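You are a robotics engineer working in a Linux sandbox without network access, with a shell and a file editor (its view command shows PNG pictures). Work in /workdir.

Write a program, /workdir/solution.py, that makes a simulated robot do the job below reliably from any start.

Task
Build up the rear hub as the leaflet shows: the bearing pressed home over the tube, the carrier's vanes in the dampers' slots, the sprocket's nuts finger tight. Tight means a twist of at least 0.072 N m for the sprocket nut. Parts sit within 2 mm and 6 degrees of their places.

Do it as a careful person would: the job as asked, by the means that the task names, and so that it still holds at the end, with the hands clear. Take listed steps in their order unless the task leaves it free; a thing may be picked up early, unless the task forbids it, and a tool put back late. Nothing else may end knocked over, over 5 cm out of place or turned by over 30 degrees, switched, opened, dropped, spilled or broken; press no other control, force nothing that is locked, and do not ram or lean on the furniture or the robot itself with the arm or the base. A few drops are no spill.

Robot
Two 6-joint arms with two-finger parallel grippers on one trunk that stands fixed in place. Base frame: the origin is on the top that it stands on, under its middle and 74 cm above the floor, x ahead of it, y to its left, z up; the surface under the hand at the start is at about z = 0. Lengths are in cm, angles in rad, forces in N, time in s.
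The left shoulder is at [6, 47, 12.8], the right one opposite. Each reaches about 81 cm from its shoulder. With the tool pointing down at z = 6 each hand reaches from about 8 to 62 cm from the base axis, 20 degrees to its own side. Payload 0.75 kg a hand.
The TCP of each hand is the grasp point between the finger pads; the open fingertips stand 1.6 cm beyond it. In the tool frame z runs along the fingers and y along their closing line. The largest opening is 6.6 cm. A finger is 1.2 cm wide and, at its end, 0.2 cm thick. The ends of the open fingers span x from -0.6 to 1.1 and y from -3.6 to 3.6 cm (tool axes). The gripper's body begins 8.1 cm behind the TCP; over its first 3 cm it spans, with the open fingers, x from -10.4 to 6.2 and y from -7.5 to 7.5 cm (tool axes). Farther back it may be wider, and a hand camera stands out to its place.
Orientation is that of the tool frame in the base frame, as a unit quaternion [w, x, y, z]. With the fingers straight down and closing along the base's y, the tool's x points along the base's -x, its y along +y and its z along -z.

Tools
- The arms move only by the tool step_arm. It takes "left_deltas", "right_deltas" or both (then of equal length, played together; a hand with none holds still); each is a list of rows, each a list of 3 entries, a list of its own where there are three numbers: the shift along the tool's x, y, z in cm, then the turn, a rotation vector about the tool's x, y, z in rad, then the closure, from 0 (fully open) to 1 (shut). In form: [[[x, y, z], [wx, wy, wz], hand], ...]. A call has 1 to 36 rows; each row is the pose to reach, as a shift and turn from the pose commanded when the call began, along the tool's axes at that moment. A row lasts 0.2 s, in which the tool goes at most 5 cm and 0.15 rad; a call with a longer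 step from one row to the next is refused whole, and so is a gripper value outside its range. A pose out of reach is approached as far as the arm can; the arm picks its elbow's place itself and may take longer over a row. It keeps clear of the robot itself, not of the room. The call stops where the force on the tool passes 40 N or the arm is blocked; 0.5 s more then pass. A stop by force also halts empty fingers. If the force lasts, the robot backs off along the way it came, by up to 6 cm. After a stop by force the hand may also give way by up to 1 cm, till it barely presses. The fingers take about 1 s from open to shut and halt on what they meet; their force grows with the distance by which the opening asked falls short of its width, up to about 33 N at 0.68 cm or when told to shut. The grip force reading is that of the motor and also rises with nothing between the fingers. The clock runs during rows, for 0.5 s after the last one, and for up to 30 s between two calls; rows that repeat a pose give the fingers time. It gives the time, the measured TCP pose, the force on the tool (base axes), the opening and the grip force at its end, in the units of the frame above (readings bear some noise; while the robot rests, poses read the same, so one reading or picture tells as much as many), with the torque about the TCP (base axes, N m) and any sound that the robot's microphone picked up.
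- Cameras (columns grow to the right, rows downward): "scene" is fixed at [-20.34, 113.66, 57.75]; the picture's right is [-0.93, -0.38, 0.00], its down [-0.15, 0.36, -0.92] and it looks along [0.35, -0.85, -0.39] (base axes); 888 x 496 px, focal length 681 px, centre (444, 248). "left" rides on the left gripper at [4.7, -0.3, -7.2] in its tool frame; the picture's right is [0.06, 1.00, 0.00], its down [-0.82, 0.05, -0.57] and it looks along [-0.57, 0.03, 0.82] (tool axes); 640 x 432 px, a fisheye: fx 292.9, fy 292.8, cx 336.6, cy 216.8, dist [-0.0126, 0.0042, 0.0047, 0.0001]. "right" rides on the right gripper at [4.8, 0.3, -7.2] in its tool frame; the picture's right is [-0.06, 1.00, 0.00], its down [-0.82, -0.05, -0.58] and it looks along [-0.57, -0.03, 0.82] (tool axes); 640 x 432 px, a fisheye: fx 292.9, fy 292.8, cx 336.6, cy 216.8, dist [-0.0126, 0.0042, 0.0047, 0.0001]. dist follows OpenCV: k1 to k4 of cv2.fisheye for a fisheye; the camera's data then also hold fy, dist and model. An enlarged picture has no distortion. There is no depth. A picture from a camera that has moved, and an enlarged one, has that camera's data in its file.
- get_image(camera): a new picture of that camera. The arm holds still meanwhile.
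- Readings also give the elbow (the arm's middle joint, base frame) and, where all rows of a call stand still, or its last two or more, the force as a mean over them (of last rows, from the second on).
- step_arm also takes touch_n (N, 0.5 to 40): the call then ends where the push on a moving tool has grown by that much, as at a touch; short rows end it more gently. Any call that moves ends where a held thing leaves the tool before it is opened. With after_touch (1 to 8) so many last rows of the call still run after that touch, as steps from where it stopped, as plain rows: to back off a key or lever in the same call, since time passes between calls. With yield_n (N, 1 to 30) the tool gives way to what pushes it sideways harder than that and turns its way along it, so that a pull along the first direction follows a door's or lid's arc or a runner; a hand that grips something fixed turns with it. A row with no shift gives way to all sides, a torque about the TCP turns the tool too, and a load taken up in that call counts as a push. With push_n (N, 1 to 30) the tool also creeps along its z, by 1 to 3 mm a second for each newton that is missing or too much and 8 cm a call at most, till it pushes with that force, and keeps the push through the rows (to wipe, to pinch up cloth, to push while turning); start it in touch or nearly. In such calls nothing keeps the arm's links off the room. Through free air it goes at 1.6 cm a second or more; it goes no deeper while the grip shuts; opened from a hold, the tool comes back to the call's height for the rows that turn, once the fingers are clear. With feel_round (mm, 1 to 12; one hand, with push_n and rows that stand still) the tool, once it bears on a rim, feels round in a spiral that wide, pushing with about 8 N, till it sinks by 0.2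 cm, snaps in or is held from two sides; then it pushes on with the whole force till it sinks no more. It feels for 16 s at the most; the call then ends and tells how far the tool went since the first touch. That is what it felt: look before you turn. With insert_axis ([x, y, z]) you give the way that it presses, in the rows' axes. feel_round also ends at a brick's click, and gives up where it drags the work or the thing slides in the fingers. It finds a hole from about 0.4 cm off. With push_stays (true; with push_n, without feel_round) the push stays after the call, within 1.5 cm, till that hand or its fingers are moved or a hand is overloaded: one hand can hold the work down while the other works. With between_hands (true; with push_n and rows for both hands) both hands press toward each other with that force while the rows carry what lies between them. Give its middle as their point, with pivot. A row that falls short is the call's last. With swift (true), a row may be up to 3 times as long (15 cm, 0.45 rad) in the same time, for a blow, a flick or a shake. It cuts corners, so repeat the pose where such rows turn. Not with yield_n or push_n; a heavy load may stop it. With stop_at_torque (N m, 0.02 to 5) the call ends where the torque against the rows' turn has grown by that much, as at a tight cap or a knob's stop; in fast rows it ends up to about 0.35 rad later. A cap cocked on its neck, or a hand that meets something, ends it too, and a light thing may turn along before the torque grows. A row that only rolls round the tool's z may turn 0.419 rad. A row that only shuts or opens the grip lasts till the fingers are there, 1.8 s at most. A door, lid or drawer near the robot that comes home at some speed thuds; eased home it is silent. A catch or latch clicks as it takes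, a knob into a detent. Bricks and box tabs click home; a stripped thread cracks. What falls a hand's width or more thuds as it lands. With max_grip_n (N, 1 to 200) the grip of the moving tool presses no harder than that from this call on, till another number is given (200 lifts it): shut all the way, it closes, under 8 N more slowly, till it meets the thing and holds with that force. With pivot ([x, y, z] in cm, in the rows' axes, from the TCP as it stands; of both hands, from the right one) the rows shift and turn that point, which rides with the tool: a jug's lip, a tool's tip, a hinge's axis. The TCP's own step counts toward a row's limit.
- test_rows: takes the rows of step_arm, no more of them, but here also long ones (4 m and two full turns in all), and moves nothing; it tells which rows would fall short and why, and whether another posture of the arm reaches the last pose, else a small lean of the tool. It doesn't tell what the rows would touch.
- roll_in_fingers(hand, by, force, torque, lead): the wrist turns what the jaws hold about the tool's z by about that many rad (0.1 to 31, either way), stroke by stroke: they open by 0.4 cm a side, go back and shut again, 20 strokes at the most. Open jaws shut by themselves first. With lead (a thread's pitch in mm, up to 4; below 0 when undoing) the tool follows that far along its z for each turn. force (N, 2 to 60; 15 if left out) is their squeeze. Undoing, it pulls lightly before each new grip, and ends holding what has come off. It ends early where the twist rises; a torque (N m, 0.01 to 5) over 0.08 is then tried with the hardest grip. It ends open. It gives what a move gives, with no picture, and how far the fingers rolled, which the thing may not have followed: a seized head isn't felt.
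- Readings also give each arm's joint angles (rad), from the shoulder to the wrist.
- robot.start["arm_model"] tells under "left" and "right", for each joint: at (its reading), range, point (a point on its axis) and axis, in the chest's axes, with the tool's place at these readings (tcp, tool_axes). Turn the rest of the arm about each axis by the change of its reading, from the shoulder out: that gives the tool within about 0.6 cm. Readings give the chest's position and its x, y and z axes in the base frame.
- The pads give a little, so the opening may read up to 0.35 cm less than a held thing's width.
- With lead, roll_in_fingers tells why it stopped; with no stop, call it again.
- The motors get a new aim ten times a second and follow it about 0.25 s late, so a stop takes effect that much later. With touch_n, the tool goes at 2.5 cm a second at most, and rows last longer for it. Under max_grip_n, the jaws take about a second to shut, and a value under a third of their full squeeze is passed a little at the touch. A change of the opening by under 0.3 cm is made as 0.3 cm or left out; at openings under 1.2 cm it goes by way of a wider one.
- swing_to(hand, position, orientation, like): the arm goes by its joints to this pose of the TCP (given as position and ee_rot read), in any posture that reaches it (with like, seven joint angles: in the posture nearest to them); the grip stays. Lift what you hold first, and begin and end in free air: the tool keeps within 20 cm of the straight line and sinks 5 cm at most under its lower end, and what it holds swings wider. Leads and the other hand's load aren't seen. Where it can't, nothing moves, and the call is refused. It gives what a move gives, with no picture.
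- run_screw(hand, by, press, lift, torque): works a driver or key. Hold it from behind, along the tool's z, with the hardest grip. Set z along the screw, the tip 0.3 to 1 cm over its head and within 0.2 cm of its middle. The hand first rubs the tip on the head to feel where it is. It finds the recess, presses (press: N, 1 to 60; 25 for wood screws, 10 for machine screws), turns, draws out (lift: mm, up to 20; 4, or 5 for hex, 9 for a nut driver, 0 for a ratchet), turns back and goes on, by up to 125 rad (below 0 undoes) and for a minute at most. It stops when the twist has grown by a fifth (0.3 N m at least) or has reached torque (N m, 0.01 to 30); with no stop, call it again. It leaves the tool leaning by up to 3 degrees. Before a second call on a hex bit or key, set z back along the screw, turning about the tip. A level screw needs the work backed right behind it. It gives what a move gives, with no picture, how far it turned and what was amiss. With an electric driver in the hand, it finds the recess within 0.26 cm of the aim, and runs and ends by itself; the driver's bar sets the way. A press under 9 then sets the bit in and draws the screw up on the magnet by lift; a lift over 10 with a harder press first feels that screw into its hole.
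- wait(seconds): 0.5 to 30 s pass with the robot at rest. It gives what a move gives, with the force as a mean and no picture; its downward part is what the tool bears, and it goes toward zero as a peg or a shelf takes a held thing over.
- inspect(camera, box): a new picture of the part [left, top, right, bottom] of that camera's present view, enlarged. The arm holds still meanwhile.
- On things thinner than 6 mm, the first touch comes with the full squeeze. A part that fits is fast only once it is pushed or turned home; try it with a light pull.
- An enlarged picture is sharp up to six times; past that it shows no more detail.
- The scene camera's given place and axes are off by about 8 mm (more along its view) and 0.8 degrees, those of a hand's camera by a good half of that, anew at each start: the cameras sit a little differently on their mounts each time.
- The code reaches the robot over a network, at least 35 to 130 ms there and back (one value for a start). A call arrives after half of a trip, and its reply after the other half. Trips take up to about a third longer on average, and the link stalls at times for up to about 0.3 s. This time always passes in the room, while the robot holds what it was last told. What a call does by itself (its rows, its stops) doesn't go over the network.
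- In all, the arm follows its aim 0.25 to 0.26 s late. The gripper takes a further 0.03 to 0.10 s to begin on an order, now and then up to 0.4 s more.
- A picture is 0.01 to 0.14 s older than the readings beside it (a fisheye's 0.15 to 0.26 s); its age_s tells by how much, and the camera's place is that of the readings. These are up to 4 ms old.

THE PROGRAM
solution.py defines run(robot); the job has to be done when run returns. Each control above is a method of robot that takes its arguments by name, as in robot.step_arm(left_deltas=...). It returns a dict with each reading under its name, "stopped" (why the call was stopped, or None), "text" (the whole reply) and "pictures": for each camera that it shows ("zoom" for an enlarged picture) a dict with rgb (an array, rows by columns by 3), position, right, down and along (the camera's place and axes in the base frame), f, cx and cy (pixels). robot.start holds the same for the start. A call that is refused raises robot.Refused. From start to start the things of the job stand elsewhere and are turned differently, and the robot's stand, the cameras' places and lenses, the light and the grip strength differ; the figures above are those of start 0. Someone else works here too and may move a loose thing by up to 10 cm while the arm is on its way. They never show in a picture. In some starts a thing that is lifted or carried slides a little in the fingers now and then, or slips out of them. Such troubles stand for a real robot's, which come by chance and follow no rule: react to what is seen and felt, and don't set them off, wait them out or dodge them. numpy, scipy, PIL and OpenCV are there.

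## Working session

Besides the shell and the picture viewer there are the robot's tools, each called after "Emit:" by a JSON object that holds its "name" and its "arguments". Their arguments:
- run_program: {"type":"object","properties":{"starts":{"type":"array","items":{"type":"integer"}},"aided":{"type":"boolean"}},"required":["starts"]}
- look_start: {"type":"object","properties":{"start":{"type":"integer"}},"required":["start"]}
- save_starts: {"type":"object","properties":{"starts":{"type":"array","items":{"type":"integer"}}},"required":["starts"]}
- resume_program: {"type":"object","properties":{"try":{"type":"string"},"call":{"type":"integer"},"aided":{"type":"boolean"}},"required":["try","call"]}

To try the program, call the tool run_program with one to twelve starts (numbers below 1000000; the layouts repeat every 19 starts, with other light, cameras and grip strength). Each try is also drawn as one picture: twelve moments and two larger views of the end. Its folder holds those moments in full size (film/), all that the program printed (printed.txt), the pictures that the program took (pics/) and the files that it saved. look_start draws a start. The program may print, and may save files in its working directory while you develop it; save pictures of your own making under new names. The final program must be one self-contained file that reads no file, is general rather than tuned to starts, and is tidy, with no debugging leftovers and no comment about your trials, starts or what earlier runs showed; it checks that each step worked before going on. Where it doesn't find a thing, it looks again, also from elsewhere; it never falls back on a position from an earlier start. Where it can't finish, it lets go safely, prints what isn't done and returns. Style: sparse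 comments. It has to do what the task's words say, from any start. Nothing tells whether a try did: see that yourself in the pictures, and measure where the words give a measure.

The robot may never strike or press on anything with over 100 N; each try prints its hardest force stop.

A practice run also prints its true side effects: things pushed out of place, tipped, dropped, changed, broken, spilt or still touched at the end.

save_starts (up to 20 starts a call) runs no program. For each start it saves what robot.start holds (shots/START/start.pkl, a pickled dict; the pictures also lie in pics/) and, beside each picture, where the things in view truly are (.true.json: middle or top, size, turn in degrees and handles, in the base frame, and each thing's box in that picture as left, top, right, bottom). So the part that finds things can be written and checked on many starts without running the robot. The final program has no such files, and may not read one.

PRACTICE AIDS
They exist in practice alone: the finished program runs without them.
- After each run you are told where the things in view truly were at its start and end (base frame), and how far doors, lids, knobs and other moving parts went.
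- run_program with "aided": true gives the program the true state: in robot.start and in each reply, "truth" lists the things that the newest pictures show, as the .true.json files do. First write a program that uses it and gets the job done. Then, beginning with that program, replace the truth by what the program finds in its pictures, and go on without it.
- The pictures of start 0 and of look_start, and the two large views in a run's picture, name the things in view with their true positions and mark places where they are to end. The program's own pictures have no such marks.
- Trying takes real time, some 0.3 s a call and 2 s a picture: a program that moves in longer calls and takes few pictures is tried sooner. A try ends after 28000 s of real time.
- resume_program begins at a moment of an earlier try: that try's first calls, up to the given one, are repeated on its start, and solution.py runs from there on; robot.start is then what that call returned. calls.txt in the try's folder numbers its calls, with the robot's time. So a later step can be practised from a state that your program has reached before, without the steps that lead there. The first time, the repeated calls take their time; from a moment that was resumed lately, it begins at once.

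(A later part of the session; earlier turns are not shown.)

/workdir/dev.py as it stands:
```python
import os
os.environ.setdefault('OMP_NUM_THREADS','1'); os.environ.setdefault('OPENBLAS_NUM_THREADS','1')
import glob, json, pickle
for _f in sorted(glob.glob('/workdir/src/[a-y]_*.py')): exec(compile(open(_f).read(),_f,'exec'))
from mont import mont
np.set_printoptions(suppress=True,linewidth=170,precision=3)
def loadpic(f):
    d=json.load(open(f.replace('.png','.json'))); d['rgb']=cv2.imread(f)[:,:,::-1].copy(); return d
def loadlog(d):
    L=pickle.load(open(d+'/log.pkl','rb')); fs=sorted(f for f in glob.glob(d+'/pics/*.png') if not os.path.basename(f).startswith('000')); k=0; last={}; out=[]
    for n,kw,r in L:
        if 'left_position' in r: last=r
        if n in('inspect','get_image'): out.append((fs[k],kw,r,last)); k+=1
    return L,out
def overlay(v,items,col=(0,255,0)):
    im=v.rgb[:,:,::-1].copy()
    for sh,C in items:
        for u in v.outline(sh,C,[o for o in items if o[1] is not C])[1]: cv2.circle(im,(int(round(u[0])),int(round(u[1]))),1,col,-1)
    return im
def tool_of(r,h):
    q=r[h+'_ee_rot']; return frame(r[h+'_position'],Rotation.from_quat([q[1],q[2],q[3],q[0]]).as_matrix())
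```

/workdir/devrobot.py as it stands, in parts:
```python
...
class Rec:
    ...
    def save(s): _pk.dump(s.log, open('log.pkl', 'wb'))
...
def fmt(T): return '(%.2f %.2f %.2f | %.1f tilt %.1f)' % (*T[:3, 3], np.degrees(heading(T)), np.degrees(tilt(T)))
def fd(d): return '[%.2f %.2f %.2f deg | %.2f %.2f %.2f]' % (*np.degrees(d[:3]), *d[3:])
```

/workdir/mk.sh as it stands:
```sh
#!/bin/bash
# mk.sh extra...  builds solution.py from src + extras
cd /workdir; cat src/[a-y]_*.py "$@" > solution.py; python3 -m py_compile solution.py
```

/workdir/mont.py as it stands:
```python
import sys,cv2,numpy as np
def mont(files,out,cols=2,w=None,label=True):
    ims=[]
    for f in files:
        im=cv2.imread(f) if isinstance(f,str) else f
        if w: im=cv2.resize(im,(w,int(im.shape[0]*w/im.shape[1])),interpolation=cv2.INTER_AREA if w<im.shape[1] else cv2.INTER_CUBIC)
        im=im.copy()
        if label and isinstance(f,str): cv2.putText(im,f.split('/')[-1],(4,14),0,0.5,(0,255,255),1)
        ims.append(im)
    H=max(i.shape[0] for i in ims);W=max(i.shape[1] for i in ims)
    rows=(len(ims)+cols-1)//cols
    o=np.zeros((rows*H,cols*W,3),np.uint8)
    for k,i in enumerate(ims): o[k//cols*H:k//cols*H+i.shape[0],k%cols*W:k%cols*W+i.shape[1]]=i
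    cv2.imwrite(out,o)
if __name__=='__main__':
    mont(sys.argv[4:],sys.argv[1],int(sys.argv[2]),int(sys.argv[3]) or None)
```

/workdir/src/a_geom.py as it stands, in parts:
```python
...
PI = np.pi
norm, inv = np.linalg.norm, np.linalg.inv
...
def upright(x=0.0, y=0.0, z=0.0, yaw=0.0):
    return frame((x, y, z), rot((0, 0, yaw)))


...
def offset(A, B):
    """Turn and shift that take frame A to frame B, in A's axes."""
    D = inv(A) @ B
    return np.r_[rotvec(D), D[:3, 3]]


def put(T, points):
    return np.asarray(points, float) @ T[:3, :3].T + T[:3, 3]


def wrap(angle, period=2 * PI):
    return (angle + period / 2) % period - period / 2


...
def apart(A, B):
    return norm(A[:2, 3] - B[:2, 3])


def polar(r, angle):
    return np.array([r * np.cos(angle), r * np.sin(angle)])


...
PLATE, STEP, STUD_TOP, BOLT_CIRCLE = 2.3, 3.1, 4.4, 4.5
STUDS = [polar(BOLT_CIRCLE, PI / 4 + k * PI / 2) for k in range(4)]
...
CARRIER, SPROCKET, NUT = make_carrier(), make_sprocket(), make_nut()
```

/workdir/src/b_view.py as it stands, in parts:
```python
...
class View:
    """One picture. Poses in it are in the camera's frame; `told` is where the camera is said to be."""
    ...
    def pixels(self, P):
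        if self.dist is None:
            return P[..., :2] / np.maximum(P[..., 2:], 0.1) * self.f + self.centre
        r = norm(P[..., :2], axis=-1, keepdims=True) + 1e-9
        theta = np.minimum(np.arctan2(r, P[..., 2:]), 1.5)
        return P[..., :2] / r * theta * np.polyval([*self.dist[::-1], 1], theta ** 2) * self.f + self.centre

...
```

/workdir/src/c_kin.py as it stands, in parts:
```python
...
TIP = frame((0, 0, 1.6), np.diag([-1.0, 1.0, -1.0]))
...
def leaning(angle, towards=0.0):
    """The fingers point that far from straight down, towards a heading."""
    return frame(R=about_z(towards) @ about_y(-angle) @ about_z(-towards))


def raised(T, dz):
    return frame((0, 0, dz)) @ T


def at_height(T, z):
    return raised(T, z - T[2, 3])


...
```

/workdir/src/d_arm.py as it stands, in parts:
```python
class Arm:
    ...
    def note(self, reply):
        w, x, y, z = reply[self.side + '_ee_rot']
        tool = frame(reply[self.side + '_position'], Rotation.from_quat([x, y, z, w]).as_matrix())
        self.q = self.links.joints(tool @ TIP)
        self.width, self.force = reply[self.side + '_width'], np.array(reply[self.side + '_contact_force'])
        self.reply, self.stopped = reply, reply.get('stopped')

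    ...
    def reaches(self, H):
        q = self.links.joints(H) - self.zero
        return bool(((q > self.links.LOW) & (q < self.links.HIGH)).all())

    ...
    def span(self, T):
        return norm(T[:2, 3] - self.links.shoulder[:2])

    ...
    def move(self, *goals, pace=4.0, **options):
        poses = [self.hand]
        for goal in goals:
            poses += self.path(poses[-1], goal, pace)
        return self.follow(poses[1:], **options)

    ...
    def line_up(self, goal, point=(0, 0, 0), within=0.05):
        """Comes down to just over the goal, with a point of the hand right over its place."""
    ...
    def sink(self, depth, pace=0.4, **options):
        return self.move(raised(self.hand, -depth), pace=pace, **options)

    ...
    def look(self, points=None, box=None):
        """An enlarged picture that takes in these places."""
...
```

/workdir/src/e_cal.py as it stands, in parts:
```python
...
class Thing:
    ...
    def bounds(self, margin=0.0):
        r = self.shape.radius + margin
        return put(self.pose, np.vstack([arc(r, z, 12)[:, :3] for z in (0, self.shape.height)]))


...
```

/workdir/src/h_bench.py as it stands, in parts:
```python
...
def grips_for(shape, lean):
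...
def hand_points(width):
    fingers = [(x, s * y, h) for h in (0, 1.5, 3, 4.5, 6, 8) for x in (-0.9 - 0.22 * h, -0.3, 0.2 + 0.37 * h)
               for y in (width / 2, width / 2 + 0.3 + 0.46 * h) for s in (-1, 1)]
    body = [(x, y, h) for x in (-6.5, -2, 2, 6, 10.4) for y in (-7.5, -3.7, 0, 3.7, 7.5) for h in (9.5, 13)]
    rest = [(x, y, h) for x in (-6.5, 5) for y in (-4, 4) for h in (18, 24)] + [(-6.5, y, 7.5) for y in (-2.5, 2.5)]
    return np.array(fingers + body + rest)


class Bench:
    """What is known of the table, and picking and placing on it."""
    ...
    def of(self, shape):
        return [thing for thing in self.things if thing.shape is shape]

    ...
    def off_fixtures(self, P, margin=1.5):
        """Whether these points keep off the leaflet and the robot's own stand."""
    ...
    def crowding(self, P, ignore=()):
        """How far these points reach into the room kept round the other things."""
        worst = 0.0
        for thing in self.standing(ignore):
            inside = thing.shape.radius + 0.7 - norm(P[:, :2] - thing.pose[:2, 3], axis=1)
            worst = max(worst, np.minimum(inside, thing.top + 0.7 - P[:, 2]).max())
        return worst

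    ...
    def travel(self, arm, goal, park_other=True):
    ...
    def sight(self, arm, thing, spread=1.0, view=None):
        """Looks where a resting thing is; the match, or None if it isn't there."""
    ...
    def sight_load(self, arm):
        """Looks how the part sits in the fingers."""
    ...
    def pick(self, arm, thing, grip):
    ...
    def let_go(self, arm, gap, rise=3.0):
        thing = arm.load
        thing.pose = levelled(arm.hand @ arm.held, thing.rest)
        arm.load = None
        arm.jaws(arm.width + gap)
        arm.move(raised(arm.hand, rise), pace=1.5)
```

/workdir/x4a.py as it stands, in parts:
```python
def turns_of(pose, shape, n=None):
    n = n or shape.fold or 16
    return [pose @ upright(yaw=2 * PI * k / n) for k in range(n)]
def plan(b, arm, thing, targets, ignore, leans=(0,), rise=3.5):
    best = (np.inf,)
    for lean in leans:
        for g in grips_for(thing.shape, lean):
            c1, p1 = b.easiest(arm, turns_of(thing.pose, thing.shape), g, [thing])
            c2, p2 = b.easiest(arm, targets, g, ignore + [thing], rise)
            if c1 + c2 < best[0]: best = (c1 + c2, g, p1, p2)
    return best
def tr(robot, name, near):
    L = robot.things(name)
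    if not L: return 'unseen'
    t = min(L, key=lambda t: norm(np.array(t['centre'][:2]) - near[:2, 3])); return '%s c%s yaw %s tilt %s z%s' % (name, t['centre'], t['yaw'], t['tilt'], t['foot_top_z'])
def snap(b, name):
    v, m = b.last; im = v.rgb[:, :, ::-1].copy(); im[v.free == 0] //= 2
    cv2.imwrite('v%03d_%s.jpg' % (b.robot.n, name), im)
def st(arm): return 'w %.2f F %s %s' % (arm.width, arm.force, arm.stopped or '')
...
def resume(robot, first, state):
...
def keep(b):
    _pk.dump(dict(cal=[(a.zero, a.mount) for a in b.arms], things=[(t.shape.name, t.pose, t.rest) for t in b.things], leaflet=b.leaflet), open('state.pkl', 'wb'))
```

```bash
cd /workdir && ls runs/002_start4/pics runs/003_start4/pics runs/004_start1/pics | grep png | tr '\n' ' '; python3 mont.py tmp/m.png 6 260 runs/002_start4/pics/*zoom.png
```

```text
000_left.png 000_right.png 000_scene.png 001_zoom.png 002_zoom.png 003_zoom.png 004_zoom.png 005_zoom.png 006_zoom.png 007_zoom.png 008_zoom.png 009_zoom.png 000_left.png 000_right.png 000_scene.png 000_left.png 000_right.png 000_scene.png 003_left.png 004_zoom.png 008_left.png 009_zoom.png 012_left.png 013_zoom.png 017_left.png 018_zoom.png 021_left.png 022_zoom.png 026_left.png 027_zoom.png 030_left.png 031_zoom.png 035_right.png 036_zoom.png 039_right.png 040_zoom.png 044_right.png 045_zoom.png 048_right.png 049_zoom.png 
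```

View /workdir/tmp/m.png

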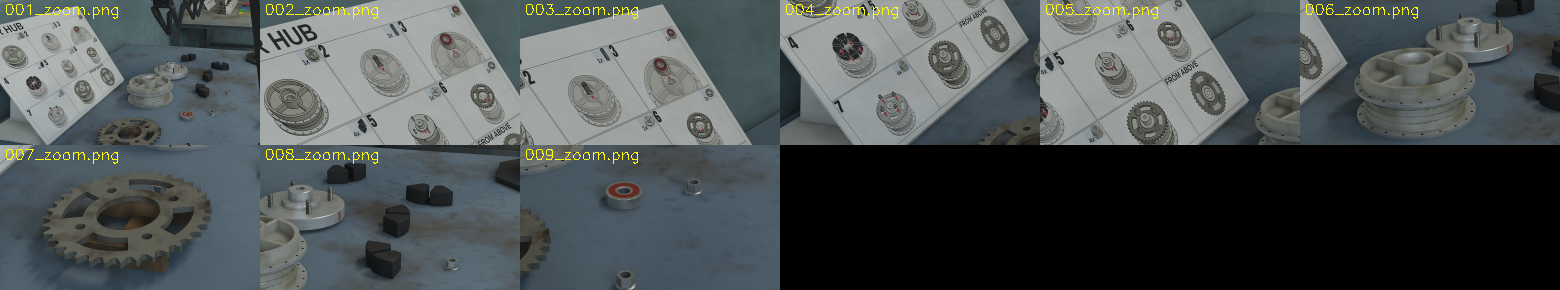

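```bash
cd /workdir && python3 mont.py tmp/m.png 2 880 runs/002_start4/pics/00[4567]_zoom.png
```

```text
(no output)
```

View /workdir/tmp/m.png

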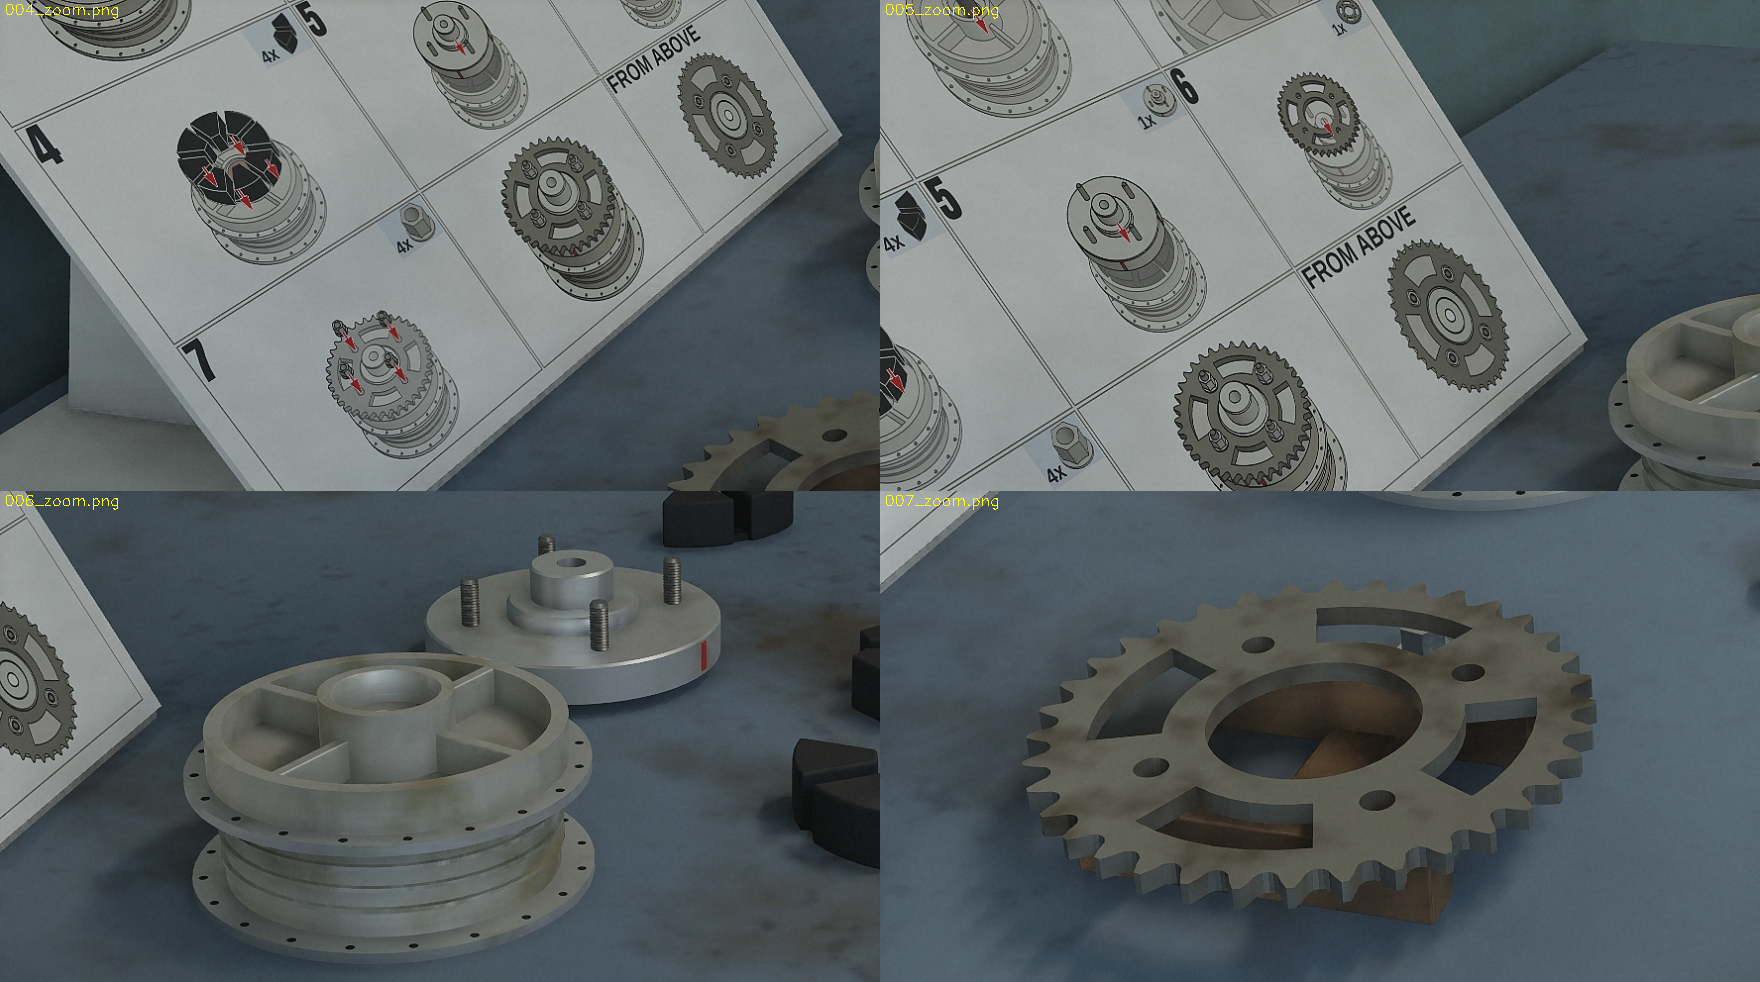

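```bash
cd /workdir
cat > x6.py <<'E'
def run(robot):
    robot = Rec(robot)
    try:
        b, hub = resume(robot, '013_start14', '014_start14'); arm = b.arms[0]; b.arms[0].parked = True
        c = b.of(CARRIER)[0]; c.rest = 5.4; c.pose = at_height(c.pose, 5.4); s = b.of(SPROCKET)[0]
        p = plan(b, arm, s, turns_of(c.pose @ upright(z=PLATE), SPROCKET), [t for t in b.things if apart(t.pose, hub.pose) < 7], (0, .1, -.1), 4)
        print(p[0], p[1].lean)
        _, g, s.pose, target = p; place = inv(c.pose) @ target
        ok = b.pick(arm, s, g); print('pick', ok, 'score %.2f' % b.last[1].score, st(arm), fmt(s.pose), fd(offset(s.pose @ g.pose, arm.hand)), robot.n)
        robot.get_image(camera='left')
        arm.move(raised(arm.hand, 2.5), pace=1); h0 = arm.held; m = b.sight_load(arm); snap(b, 'held')
        print('  held %.2f' % b.last[1].score, fd(offset(h0, arm.held)), st(arm), tr(robot, 'rear sprocket', s.pose))
        b.travel(arm, raised(c.pose @ place @ inv(arm.held), 5)); h0 = arm.held; m = b.sight_load(arm); snap(b, 'held')
        print('  held %.2f' % b.last[1].score, fd(offset(h0, arm.held)), st(arm), tr(robot, 'rear sprocket', s.pose))
        p0 = c.pose; m = b.sight(arm, c, 1.0); snap(b, 'base'); print('  base %.2f n %d' % (b.last[1].score, b.last[1].samples), fd(offset(p0, c.pose)))
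        robot.get_image(camera='scene')
        goal = c.pose @ place @ inv(arm.held); pt = arm.held[:3, 3]
        ok = arm.line_up(raised(goal, 2.4), pt); print('  lined', ok, fd(offset(goal, arm.hand)), robot.n)
        b.sight_load(arm); snap(b, 'held')
        for k in range(12):
            arm.sink(.4); print('  sink', fd(offset(goal, arm.hand)), st(arm), arm.reply.get('heard'))
            if arm.force[2] > 4: break
        b.sight_load(arm); snap(b, 'held')
        s.rest = 7.7; b.let_go(arm, .4, 4); b.sight(arm, s); snap(b, 'placed'); print('  ', tr(robot, 'carrier', hub.pose), tr(robot, 'rear sprocket', hub.pose), fmt(s.pose))
        robot.get_image(camera='scene')
        keep(b); print('calls', robot.n)
    finally:
        robot.save()
E
./mk.sh devrobot.py x2a.py x4a.py x6.py; tail -4 runs/014_start14/calls.txt
```

```text
262 342.0 s step_arm
263 342.1 s inspect
264 342.2 s get_image
265 342.4 s get_image
```

Emit:
{"name": "resume_program", "arguments": {"try": "014_start14", "call": 262, "aided": true}}

```text
start 14: the program ran to its end; ended at 390 s after 40 calls; force stops 0; side effects: none; picture: runs/015_start14/film.png
truly, at the start (base frame, cm): rear wheel hub middle [25.8, -7.9, 3.5], turned 112.0 degrees; distance tube middle [16.9, -21.1, 2.4], turned 180.0 degrees; rubber damper middle [24.0, -38.6, 1.2], turned -100.0 degrees; rubber damper middle [36.2, -39.9, 1.2], turned -42.0 degrees; rubber damper middle [20.6, -47.1, 1.2], turned 106.0 degrees; rubber damper middle [37.6, -59.9, 1.2], turned -14.0 degrees; sprocket carrier middle [34.2, -25.8, 2.3], turned 178.0 degrees; rear sprocket middle [34.5, 11.0, 2.5], turned -90.0 degrees; wheel bearing middle [5.5, -26.6, 0.6], turned -72.0 degrees; sprocket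 nut middle [22.8, 16.6, 0.5], turned 21.0 degrees; sprocket nut middle [18.8, 25.5, 0.5], turned -95.0 degrees; sprocket nut middle [39.4, -13.5, 0.5], turned 166.0 degrees; sprocket nut middle [40.2, -3.0, 0.5], turned -93.0 degrees; leaflet middle [54.4, -6.5, 13.3], turned -90.0 degrees
truly, at the end (base frame, cm): rear wheel hub middle [25.9, -8.0, 3.5], turned 112.0 degrees; sprocket carrier middle [25.9, -8.2, 7.7], turned -158.0 degrees; rear sprocket middle [25.9, -8.2, 8.0], turned -158.0 degrees; sprocket nut middle [22.8, 16.6, 0.5], turned 21.0 degrees; sprocket nut middle [18.8, 25.5, 0.5], turned -95.0 degrees; sprocket nut middle [39.4, -13.5, 0.5], turned 166.0 degrees; sprocket nut middle [40.2, -3.0, 0.5], turned -93.0 degrees; leaflet middle [54.4, -6.5, 13.3], turned -90.0 degrees
0.741693388384651 0
pick True score 0.89 w 1.15 F [ 0.  -1.8  7. ]  (34.57 10.75 2.21 | 179.2 tilt 0.0) [0.31 0.08 0.11 deg | 0.12 0.02 -0.11] 10
  held 0.85 [0.39 -0.25 -0.30 deg | 0.03 0.04 -0.01] w 1.15 F [ 0.8 -0.4 -5.6]  rear sprocket c[34.3, 11.2, 4.2] yaw -91.0 tilt 1 z[3.8, 4.6]
  held 0.75 [0.01 -0.06 -0.02 deg | 0.00 0.00 -0.01] w 1.15 F [-1.5  5.5 -6.1]  rear sprocket c[26.0, -7.7, 13.2] yaw -158.0 tilt 1 z[12.7, 13.6]
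  base 0.74 n 141 [0.00 0.00 0.17 deg | -0.14 -0.06 0.02]
  lined True [-0.37 0.06 -0.40 deg | 0.03 0.10 2.40] 25
  sink [-0.35 0.17 -0.17 deg | 0.01 0.08 1.77] w 1.15 F [ 2.1 -7.6 -3. ]  None
  sink [-0.22 0.26 -0.06 deg | 0.01 0.14 1.68] w 1.15 F [ 1.9 -4.5 -3.7]  None
  sink [-0.11 0.24 -0.05 deg | 0.02 0.15 1.31] w 1.15 F [ 2.1 -6.  -3.8]  None
  sink [0.01 0.22 -0.05 deg | -0.01 0.19 1.12] w 1.15 F [ 2.2 -5.7 -3.7]  None
  sink [0.23 0.17 -0.05 deg | 0.03 0.24 0.94] w 1.15 F [ 1.6 -3.9 -3.4]  None
  sink [0.34 0.15 -0.04 deg | 0.03 0.23 0.80] w 1.15 F [ 1.1 -3.5  2.3]  None
  sink [0.90 0.04 -0.04 deg | 0.03 0.24 0.79] w 1.15 F [ 1.2 -3.7  3.8]  None
  sink [1.15 0.10 -0.03 deg | 0.04 0.30 0.79] w 1.15 F [ 0.3 -0.1  2.9]  None
  sink [1.49 0.04 -0.03 deg | 0.04 0.29 0.79] w 1.15 F [ 0.3 -0.4  7.3]  None
   carrier c[25.9, -8.2, 7.7] yaw -158.0 tilt 0 z[5.4, 10.0] rear sprocket c[25.9, -8.2, 8.0] yaw -158.0 tilt 0 z[7.7, 8.3] (25.78 -8.39 7.71 | 111.1 tilt 0.0)
calls 40
```

```bash
cd /workdir/runs/015_start14; python3 ../../mont.py /workdir/tmp/m.png 3 520 v*.jpg; tail -4 calls.txt
```

```text
299 388.1 s step_arm
300 389.6 s step_arm
301 389.7 s inspect
302 389.9 s get_image
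```

View /workdir/tmp/m.png

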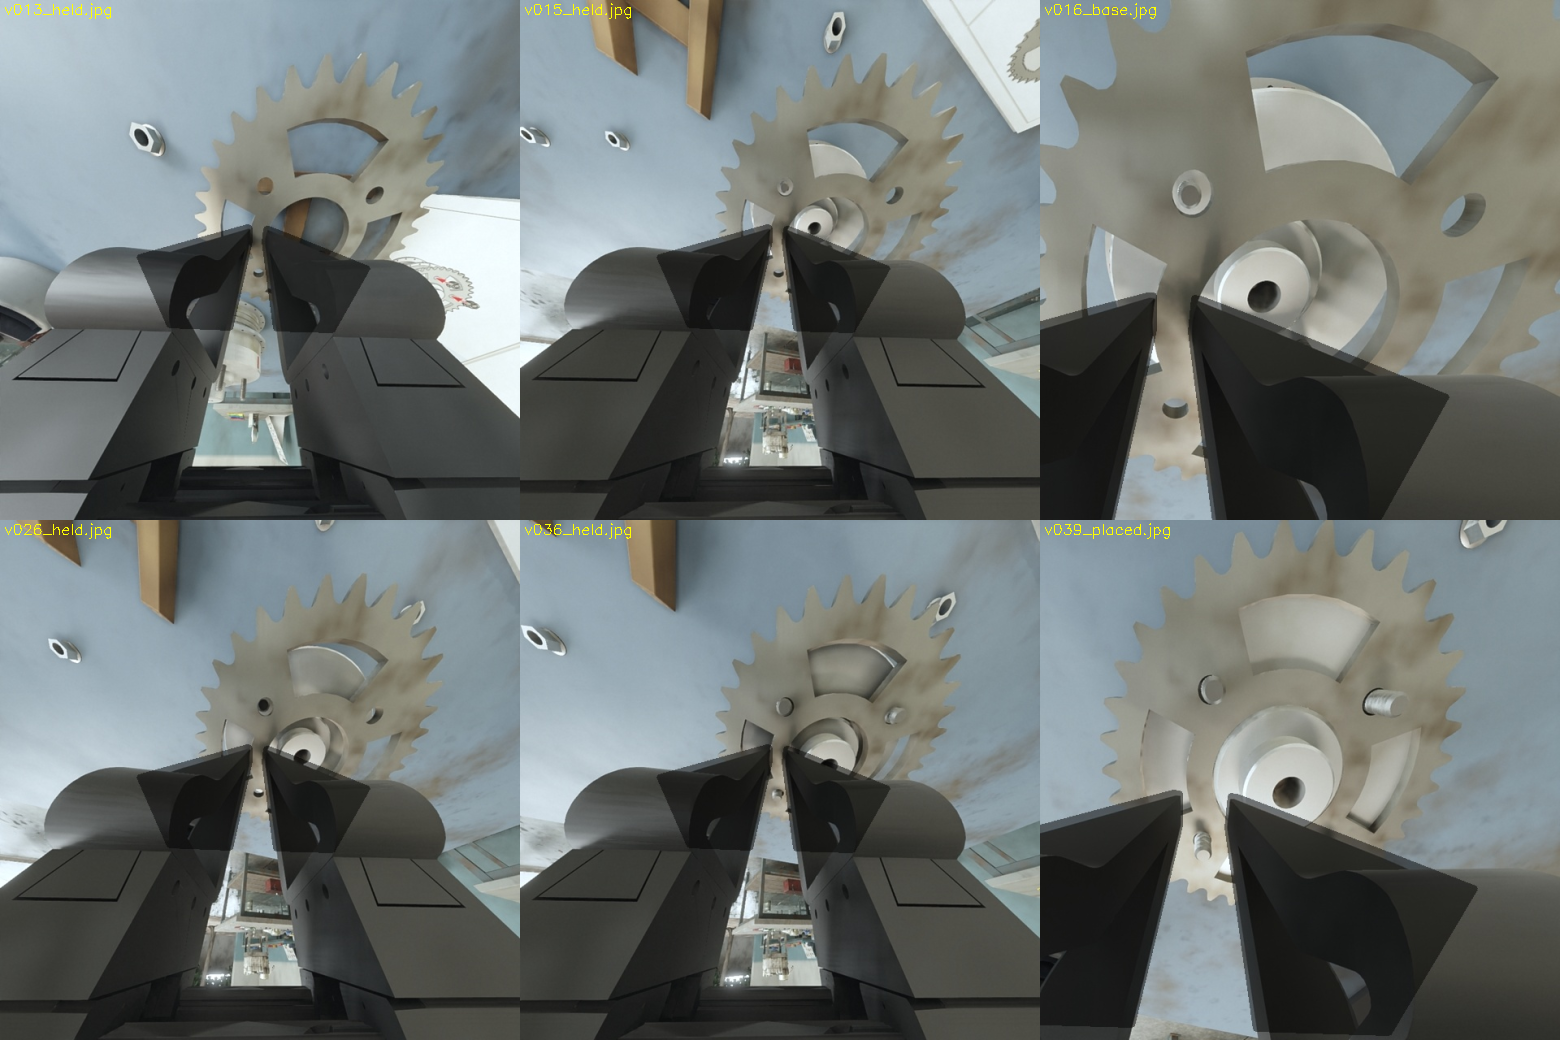

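```bash
cd /workdir
cat > x7.py <<'E'
def run(robot):
    robot = Rec(robot)
    try:
        b, hub = resume(robot, '013_start14', '015_start14'); arm = b.arms[1]; b.arms[1].parked = True
        c = b.of(CARRIER)[0]; s = b.of(SPROCKET)[0]
        nut = min(b.of(NUT), key=lambda t: arm.span(t.pose))
        places = [upright(*xy, STUD_TOP, k * PI / 6) for xy in STUDS for k in range(12)]
        p = plan(b, arm, nut, [c.pose @ P for P in places], [t for t in b.things if apart(t.pose, hub.pose) < 7], (0,), 4)
        _, g, nut.pose, target = p; place = inv(c.pose) @ target
        ok = b.pick(arm, nut, g); print('pick', ok, 'score %.2f' % b.last[1].score, st(arm), fmt(nut.pose), fd(offset(nut.pose @ g.pose, arm.hand)), robot.n); snap(b, 'pick')
        arm.move(raised(arm.hand, 2.5), pace=1); h0 = arm.held; m = b.sight_load(arm); snap(b, 'held')
        print('  held %.2f' % b.last[1].score, fd(offset(h0, arm.held)), st(arm), fmt(arm.held))
        b.travel(arm, raised(c.pose @ place @ inv(arm.held), 4)); h0 = arm.held; m = b.sight_load(arm); snap(b, 'held')
        print('  held %.2f' % b.last[1].score, fd(offset(h0, arm.held)), st(arm))
        p0 = c.pose; m = b.sight(arm, c, 1.0); snap(b, 'base'); print('  base %.2f n %d' % (b.last[1].score, b.last[1].samples), fd(offset(p0, c.pose)))
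        goal = c.pose @ place @ inv(arm.held); pt = arm.held[:3, 3]
        ok = arm.line_up(raised(goal, .2), pt); print('  lined', ok, fd(offset(goal, arm.hand)), robot.n)
        b.sight_load(arm); snap(b, 'held')
        for k in range(12):
            arm.sink(.25); print('  sink', fd(offset(goal, arm.hand)), st(arm), arm.reply.get('heard'))
            if arm.force[2] > 4: break
        b.sight_load(arm); snap(b, 'held'); print(tr(robot, 'nut', goal), robot.n)
        for k in range(4):
            r = robot.roll_in_fingers(hand='right', by=25, lead=1.25, torque=0.1); arm.note(r)
            print({k: v for k, v in r.items() if not k.startswith(('left_', 'chest', 'pictures', 'truth', 'text'))})
            print('  rolled', fd(offset(goal, arm.hand)), st(arm))
            v = arm.look(nut.bounds(1.5)); print(tr(robot, 'nut', goal), tr(robot, 'carrier', goal), tr(robot, 'hub', goal))
        robot.get_image(camera='scene')
        keep(b); print('calls', robot.n)
    finally:
        robot.save()
E
./mk.sh devrobot.py x2a.py x4a.py x7.py
```

```text
(no output)
```

Emit:
{"name": "resume_program", "arguments": {"try": "015_start14", "call": 300, "aided": true}}

```text
start 14: the program crashed; ended at 390 s after 0 calls; force stops 0; side effects: none; picture: runs/016_start14/film.png
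truly, at the start (base frame, cm): rear wheel hub middle [25.8, -7.9, 3.5], turned 112.0 degrees; distance tube middle [16.9, -21.1, 2.4], turned 180.0 degrees; rubber damper middle [24.0, -38.6, 1.2], turned -100.0 degrees; rubber damper middle [36.2, -39.9, 1.2], turned -42.0 degrees; rubber damper middle [20.6, -47.1, 1.2], turned 106.0 degrees; rubber damper middle [37.6, -59.9, 1.2], turned -14.0 degrees; sprocket carrier middle [34.2, -25.8, 2.3], turned 178.0 degrees; rear sprocket middle [34.5, 11.0, 2.5], turned -90.0 degrees; wheel bearing middle [5.5, -26.6, 0.6], turned -72.0 degrees; sprocket nut middle [22.8, 16.6, 0.5], turned 21.0 degrees; sprocket nut middle [18.8, 25.5, 0.5], turned -95.0 degrees; sprocket nut middle [39.4, -13.5, 0.5], turned 166.0 degrees; sprocket nut middle [40.2, -3.0, 0.5], turned -93.0 degrees; leaflet middle [54.4, -6.5, 13.3], turned -90.0 degrees
truly, at the end (base frame, cm): rear wheel hub middle [25.9, -8.0, 3.5], turned 112.0 degrees; sprocket carrier middle [25.9, -8.2, 7.7], turned -158.0 degrees; rear sprocket middle [25.9, -8.2, 8.0], turned -158.0 degrees; sprocket nut middle [22.8, 16.6, 0.5], turned 21.0 degrees; sprocket nut middle [18.8, 25.5, 0.5], turned -95.0 degrees; sprocket nut middle [39.4, -13.5, 0.5], turned 166.0 degrees; sprocket nut middle [40.2, -3.0, 0.5], turned -93.0 degrees; leaflet middle [54.4, -6.5, 13.3], turned -90.0 degrees
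Traceback (most recent call last):
  File "solution.py", line 962, in run
    _, g, nut.pose, target = p; place = inv(c.pose) @ target
    ^^^^^^^^^^^^^^^^^^^^^^
ValueError: not enough values to unpack (expected 4, got 1)
```

```bash
cd /workdir && cat > t1.py <<'E'
from dev import *
exec(open('devrobot.py').read()); exec(open('x4a.py').read())
class R: pass
r=R(); L=pickle.load(open('runs/015_start14/log.pkl','rb')); r.start=L[-3][2]
b,hub=resume(r,'013_start14','015_start14'); arm=b.arms[1]
nut = min(b.of(NUT), key=lambda t: arm.span(t.pose)); g=grips_for(NUT,0)[0]
for P in turns_of(nut.pose,NUT):
    H=P@g.pose; Q=put(H,hand_points(g.opening)); print(fmt(H),arm.reaches(H),b.crowding(Q,[nut]),b.off_fixtures(Q),b.off_fixtures(Q,0))
E
python3 t1.py
```

```text
(39.40 -13.50 0.36 | -104.0 tilt 0.0) True 0.0 False False
(39.40 -13.50 0.36 | -44.0 tilt 0.0) True 0.7070720489656601 False False
(39.40 -13.50 0.36 | 16.0 tilt 0.0) True 0.863396131445846 False False
(39.40 -13.50 0.36 | 76.0 tilt 0.0) True 0.0 False False
(39.40 -13.50 0.36 | 136.0 tilt 0.0) True 0.863396131445846 False False
(39.40 -13.50 0.36 | -164.0 tilt 0.0) True 0.863396131445846 False True
```

```bash
cd /workdir && cat > x8.py <<'E'
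def run(robot):
    robot = Rec(robot)
    try:
        b = Bench(robot); arm = b.arms[0]
        sc = View(robot.start['pictures']['scene'])
        p = np.array([30, 66, 22.]); az = np.arctan2(*(p - sc.told[:3, 3])[1::-1])
        arm.move(upright(30, 45, 28, 0))
        for yaw, w in ((az + PI / 2, 6.6), (az, 6.6), (az, 2.0), (az - PI / 2, 2.0)):
            arm.closure = 1 - w / 6.6
            H = upright(*p, yaw) ; print(arm.reaches(H)); arm.move(H); arm.move(H)
            uv = sc.pixels(put(inv(sc.told), p + (0, 0, 13))); h = 150
            v = View(robot.inspect(camera='scene', box=[int(max(uv[0] - h * 1.79, 0)), int(max(uv[1] - h, 0)), int(uv[0] + h * 1.79), int(uv[1] + h)])['pictures']['zoom'])
            im = v.rgb[:, :, ::-1].copy(); im = (255 * (im / 255.) ** .6).astype(np.uint8); H = arm.hand; side = abs(wrap(yaw - az, PI)) > 1
            for z in range(0, 29, 4):
                for a in range(-12, 13, 4):
                    u = v.pixels(put(inv(v.told) @ H, (a, 0, z) if side else (0, a, z))); cv2.circle(im, (int(u[0]), int(u[1])), 2, (0, 255, 0) if a > 0 else (0, 0, 255), -1)
            cv2.imwrite('g%d.jpg' % robot.n, im)
    finally:
        robot.save()
E
./mk.sh devrobot.py x8.py
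```

```text
(no output)
```

Emit:
{"name": "run_program", "arguments": {"starts": [14]}}

```text
start 14: the program crashed; ended at 9 s after 4 calls; force stops 0; side effects: none; picture: runs/017_start14/film.png
truly, at the start (base frame, cm): rear wheel hub middle [25.8, -7.9, 3.5], turned 112.0 degrees; distance tube middle [16.9, -21.1, 2.4], turned 180.0 degrees; rubber damper middle [24.0, -38.6, 1.2], turned -100.0 degrees; rubber damper middle [36.2, -39.9, 1.2], turned -42.0 degrees; rubber damper middle [20.6, -47.1, 1.2], turned 106.0 degrees; rubber damper middle [37.6, -59.9, 1.2], turned -14.0 degrees; sprocket carrier middle [34.2, -25.8, 2.3], turned 178.0 degrees; rear sprocket middle [34.5, 11.0, 2.5], turned -90.0 degrees; wheel bearing middle [5.5, -26.6, 0.6], turned -72.0 degrees; sprocket nut middle [22.8, 16.6, 0.5], turned 21.0 degrees; sprocket nut middle [18.8, 25.5, 0.5], turned -95.0 degrees; sprocket nut middle [39.4, -13.5, 0.5], turned 166.0 degrees; sprocket nut middle [40.2, -3.0, 0.5], turned -93.0 degrees; leaflet middle [54.4, -6.5, 13.3], turned -90.0 degrees
truly, at the end (base frame, cm): rear wheel hub middle [25.8, -7.9, 3.5], turned 112.0 degrees; distance tube middle [16.9, -21.1, 2.4], turned 180.0 degrees; rubber damper middle [24.0, -38.6, 1.2], turned -100.0 degrees; rubber damper middle [36.2, -39.9, 1.2], turned -42.0 degrees; rubber damper middle [20.6, -47.1, 1.2], turned 106.0 degrees; rubber damper middle [37.6, -59.9, 1.2], turned -14.0 degrees; sprocket carrier middle [34.2, -25.8, 2.3], turned 178.0 degrees; rear sprocket middle [34.5, 11.0, 2.5], turned -90.0 degrees; wheel bearing middle [5.5, -26.6, 0.6], turned -72.0 degrees; sprocket nut middle [22.8, 16.6, 0.5], turned 21.0 degrees;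 sprocket nut middle [18.8, 25.5, 0.5], turned -95.0 degrees; sprocket nut middle [39.4, -13.5, 0.5], turned 166.0 degrees; sprocket nut middle [40.2, -3.0, 0.5], turned -93.0 degrees; leaflet middle [54.4, -6.5, 13.3], turned -90.0 degrees
True
Traceback (most recent call last):
  File "solution.py", line 866, in run
    v = View(robot.inspect(camera='scene', box=[int(max(uv[0] - h * 1.79, 0)), int(max(uv[1] - h, 0)), int(uv[0] + h * 1.79), int(uv[1] + h)])['pictures']['zoom'])
             ~~~~~~~~~~~~~^^^^^^^^^^^^^^^^^^^^^^^^^^^^^^^^^^^^^^^^^^^^^^^^^^^^^^^^^^^^^^^^^^^^^^^^^^^^^^^^^^^^^^^^^^^^^^^^^^^^^^^^^^^^^^^^^^^^
  File "solution.py", line 848, in call
    r = getattr(s.r, name)(**kw); s.n += 1; s.npic += len(r.get('pictures', {})); s.see(r)
Refused: -285 is not a number from 0 to 888
```

Emit:
{"name": "run_program", "arguments": {"starts": [0], "aided": true}}

```text
start 0: the program ran to its end; ended at 18 s after 13 calls; force stops 0; side effects: none; picture: runs/018_start0/film.png
truly, at the start (base frame, cm): rear wheel hub middle [18.5, 12.8, 3.5], turned -74.0 degrees; distance tube middle [13.0, -8.6, 2.4], turned -28.0 degrees; rubber damper middle [33.8, 3.6, 1.2], turned 88.0 degrees; rubber damper middle [43.2, -25.4, 1.2], turned -170.0 degrees; rubber damper middle [20.3, -9.3, 1.2], turned -175.0 degrees; rubber damper middle [19.3, -19.1, 1.2], turned 21.0 degrees; sprocket carrier middle [34.4, -8.1, 2.3], turned 16.0 degrees; rear sprocket middle [34.5, 31.0, 2.5], turned -90.0 degrees; wheel bearing middle [12.2, -0.6, 0.6], turned 30.0 degrees; sprocket nut middle [40.8, 13.2, 0.5], turned -57.0 degrees; sprocket nut middle [24.0, 36.5, 0.5], turned 72.0 degrees; sprocket nut middle [26.9, 26.0, 0.5], turned 120.0 degrees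; sprocket nut middle [41.7, 22.3, 0.5], turned 8.0 degrees; leaflet middle [57.9, 3.2, 13.3], turned -96.0 degrees
truly, at the end (base frame, cm): rear wheel hub middle [18.5, 12.8, 3.5], turned -74.0 degrees; distance tube middle [13.0, -8.6, 2.4], turned -28.0 degrees; rubber damper middle [33.8, 3.6, 1.2], turned 88.0 degrees; rubber damper middle [43.2, -25.4, 1.2], turned -170.0 degrees; rubber damper middle [20.3, -9.3, 1.2], turned -175.0 degrees; rubber damper middle [19.3, -19.1, 1.2], turned 21.0 degrees; sprocket carrier middle [34.4, -8.1, 2.3], turned 16.0 degrees; rear sprocket middle [34.5, 31.0, 2.5], turned -90.0 degrees; wheel bearing middle [12.2, -0.6, 0.6], turned 30.0 degrees; sprocket nut middle [40.8, 13.2, 0.5], turned -57.0 degrees; sprocket nut middle [24.0, 36.5, 0.5], turned 72.0 degrees; sprocket nut middle [26.9, 26.0, 0.5], turned 120.0 degrees; sprocket nut middle [41.7, 22.3, 0.5], turned 8.0 degrees; leaflet middle [57.9, 3.2, 13.3], turned -96.0 degrees
True
True
True
False
```

```bash
cd /workdir/runs/018_start0; python3 ../../mont.py /workdir/tmp/m.png 2 880 $(ls g*.jpg | sort -V)
```

```text
(no output)
```

View /workdir/tmp/m.png

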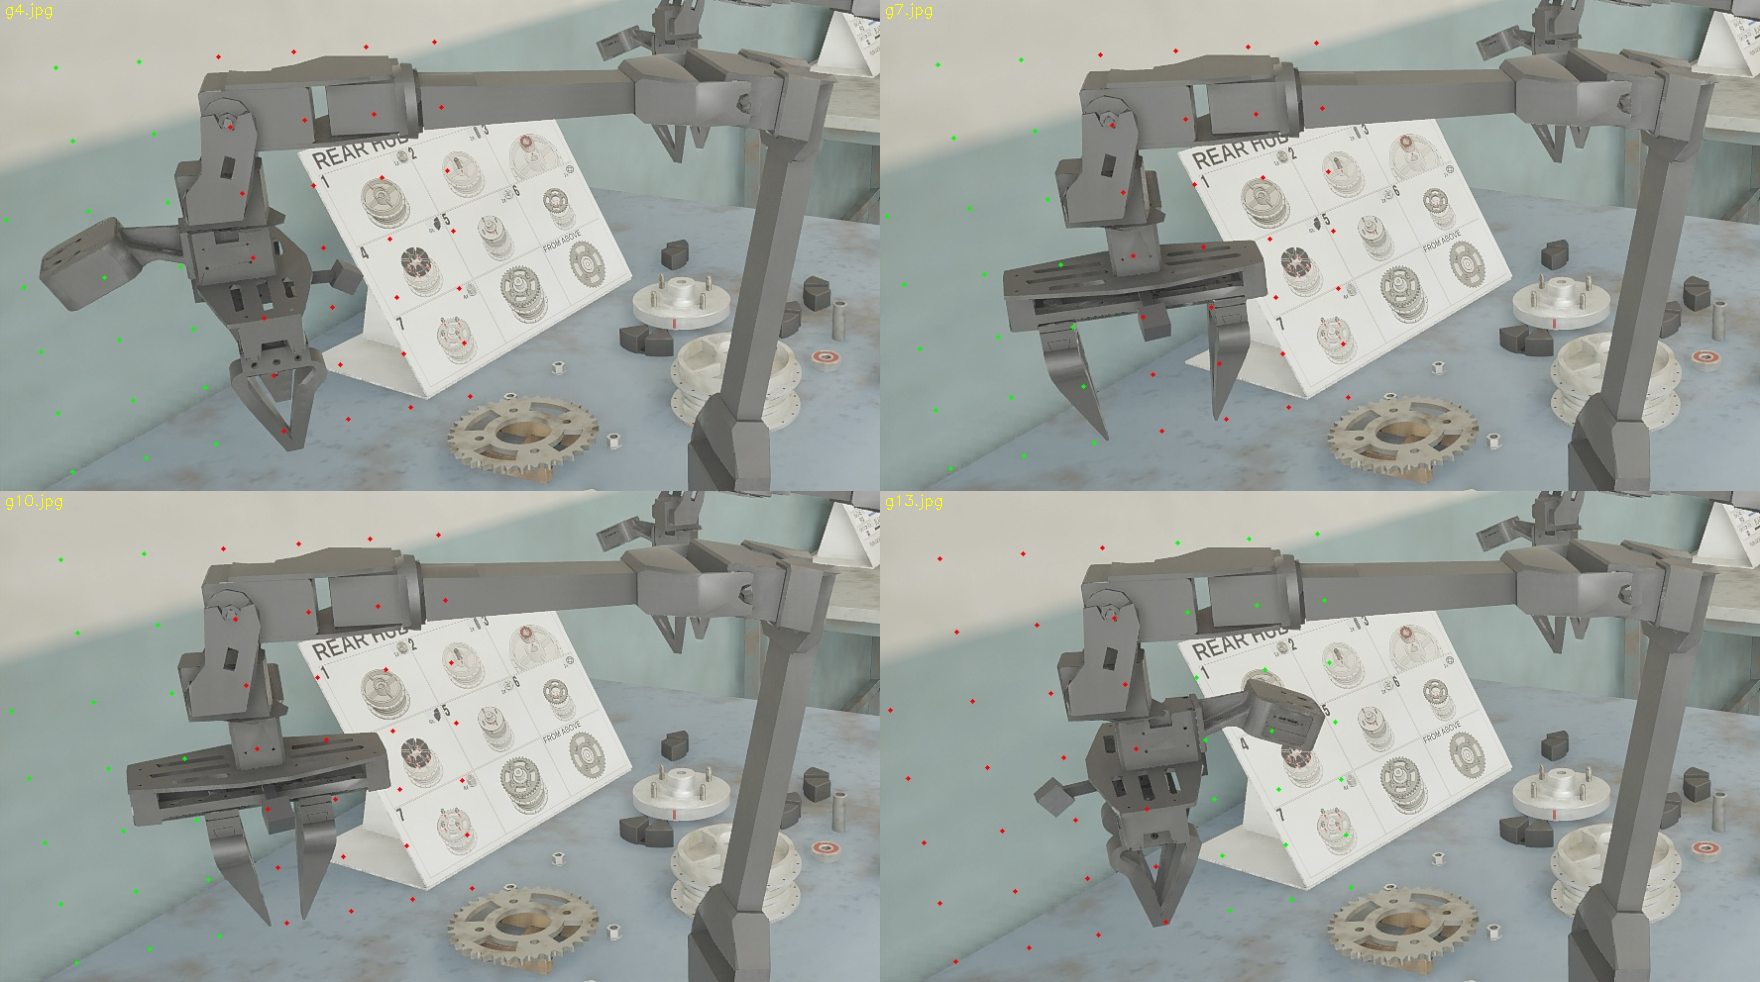

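```bash
cd /workdir
cat > x8.py <<'E'
def run(robot):
    robot = Rec(robot)
    try:
        b = Bench(robot); arm = b.arms[1]
        sh = arm.links.shoulder
        first = True
        for bearing in (0.0, 1.1):
          for lean in (0, .25):
            for span in (13, 15, 17, 19, 21):
                out = []
                for yaw in range(-150, 151, 30):
                    H = upright(*(sh[:2] + polar(span, bearing)), 1.0, bearing + np.radians(yaw)) @ leaning(lean * (1 if abs(yaw) > 90 else -1))
                    O = arm.hand @ TIP
                    rows = [offset(O, P @ TIP) for P in (upright(*(sh[:2] + polar(30, bearing)), 15, bearing), upright(*(sh[:2] + polar(30, bearing)), 15, bearing + np.radians(yaw)), raised(H, 10), H)]
                    try:
                        r = robot.test_rows(right_deltas=[[list(map(float, x[3:])), list(map(float, x[:3])), 0.3] for x in rows])
                    except robot.Refused as e: out.append('refused'); print(e); continue
                    if first or (span == 15 and yaw == 90 and lean == 0): print(r['text']); first = False
                    out.append('ok ' if 'short' not in r['text'] or 'no row' in r['text'].lower() else 'NO ')
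                    robot.log[-1][1]['tag'] = (bearing, lean, span, yaw)
                print(bearing, lean, span, ' '.join(out))
    finally:
        robot.save()
E
./mk.sh devrobot.py x8.py
```

```text
(no output)
```

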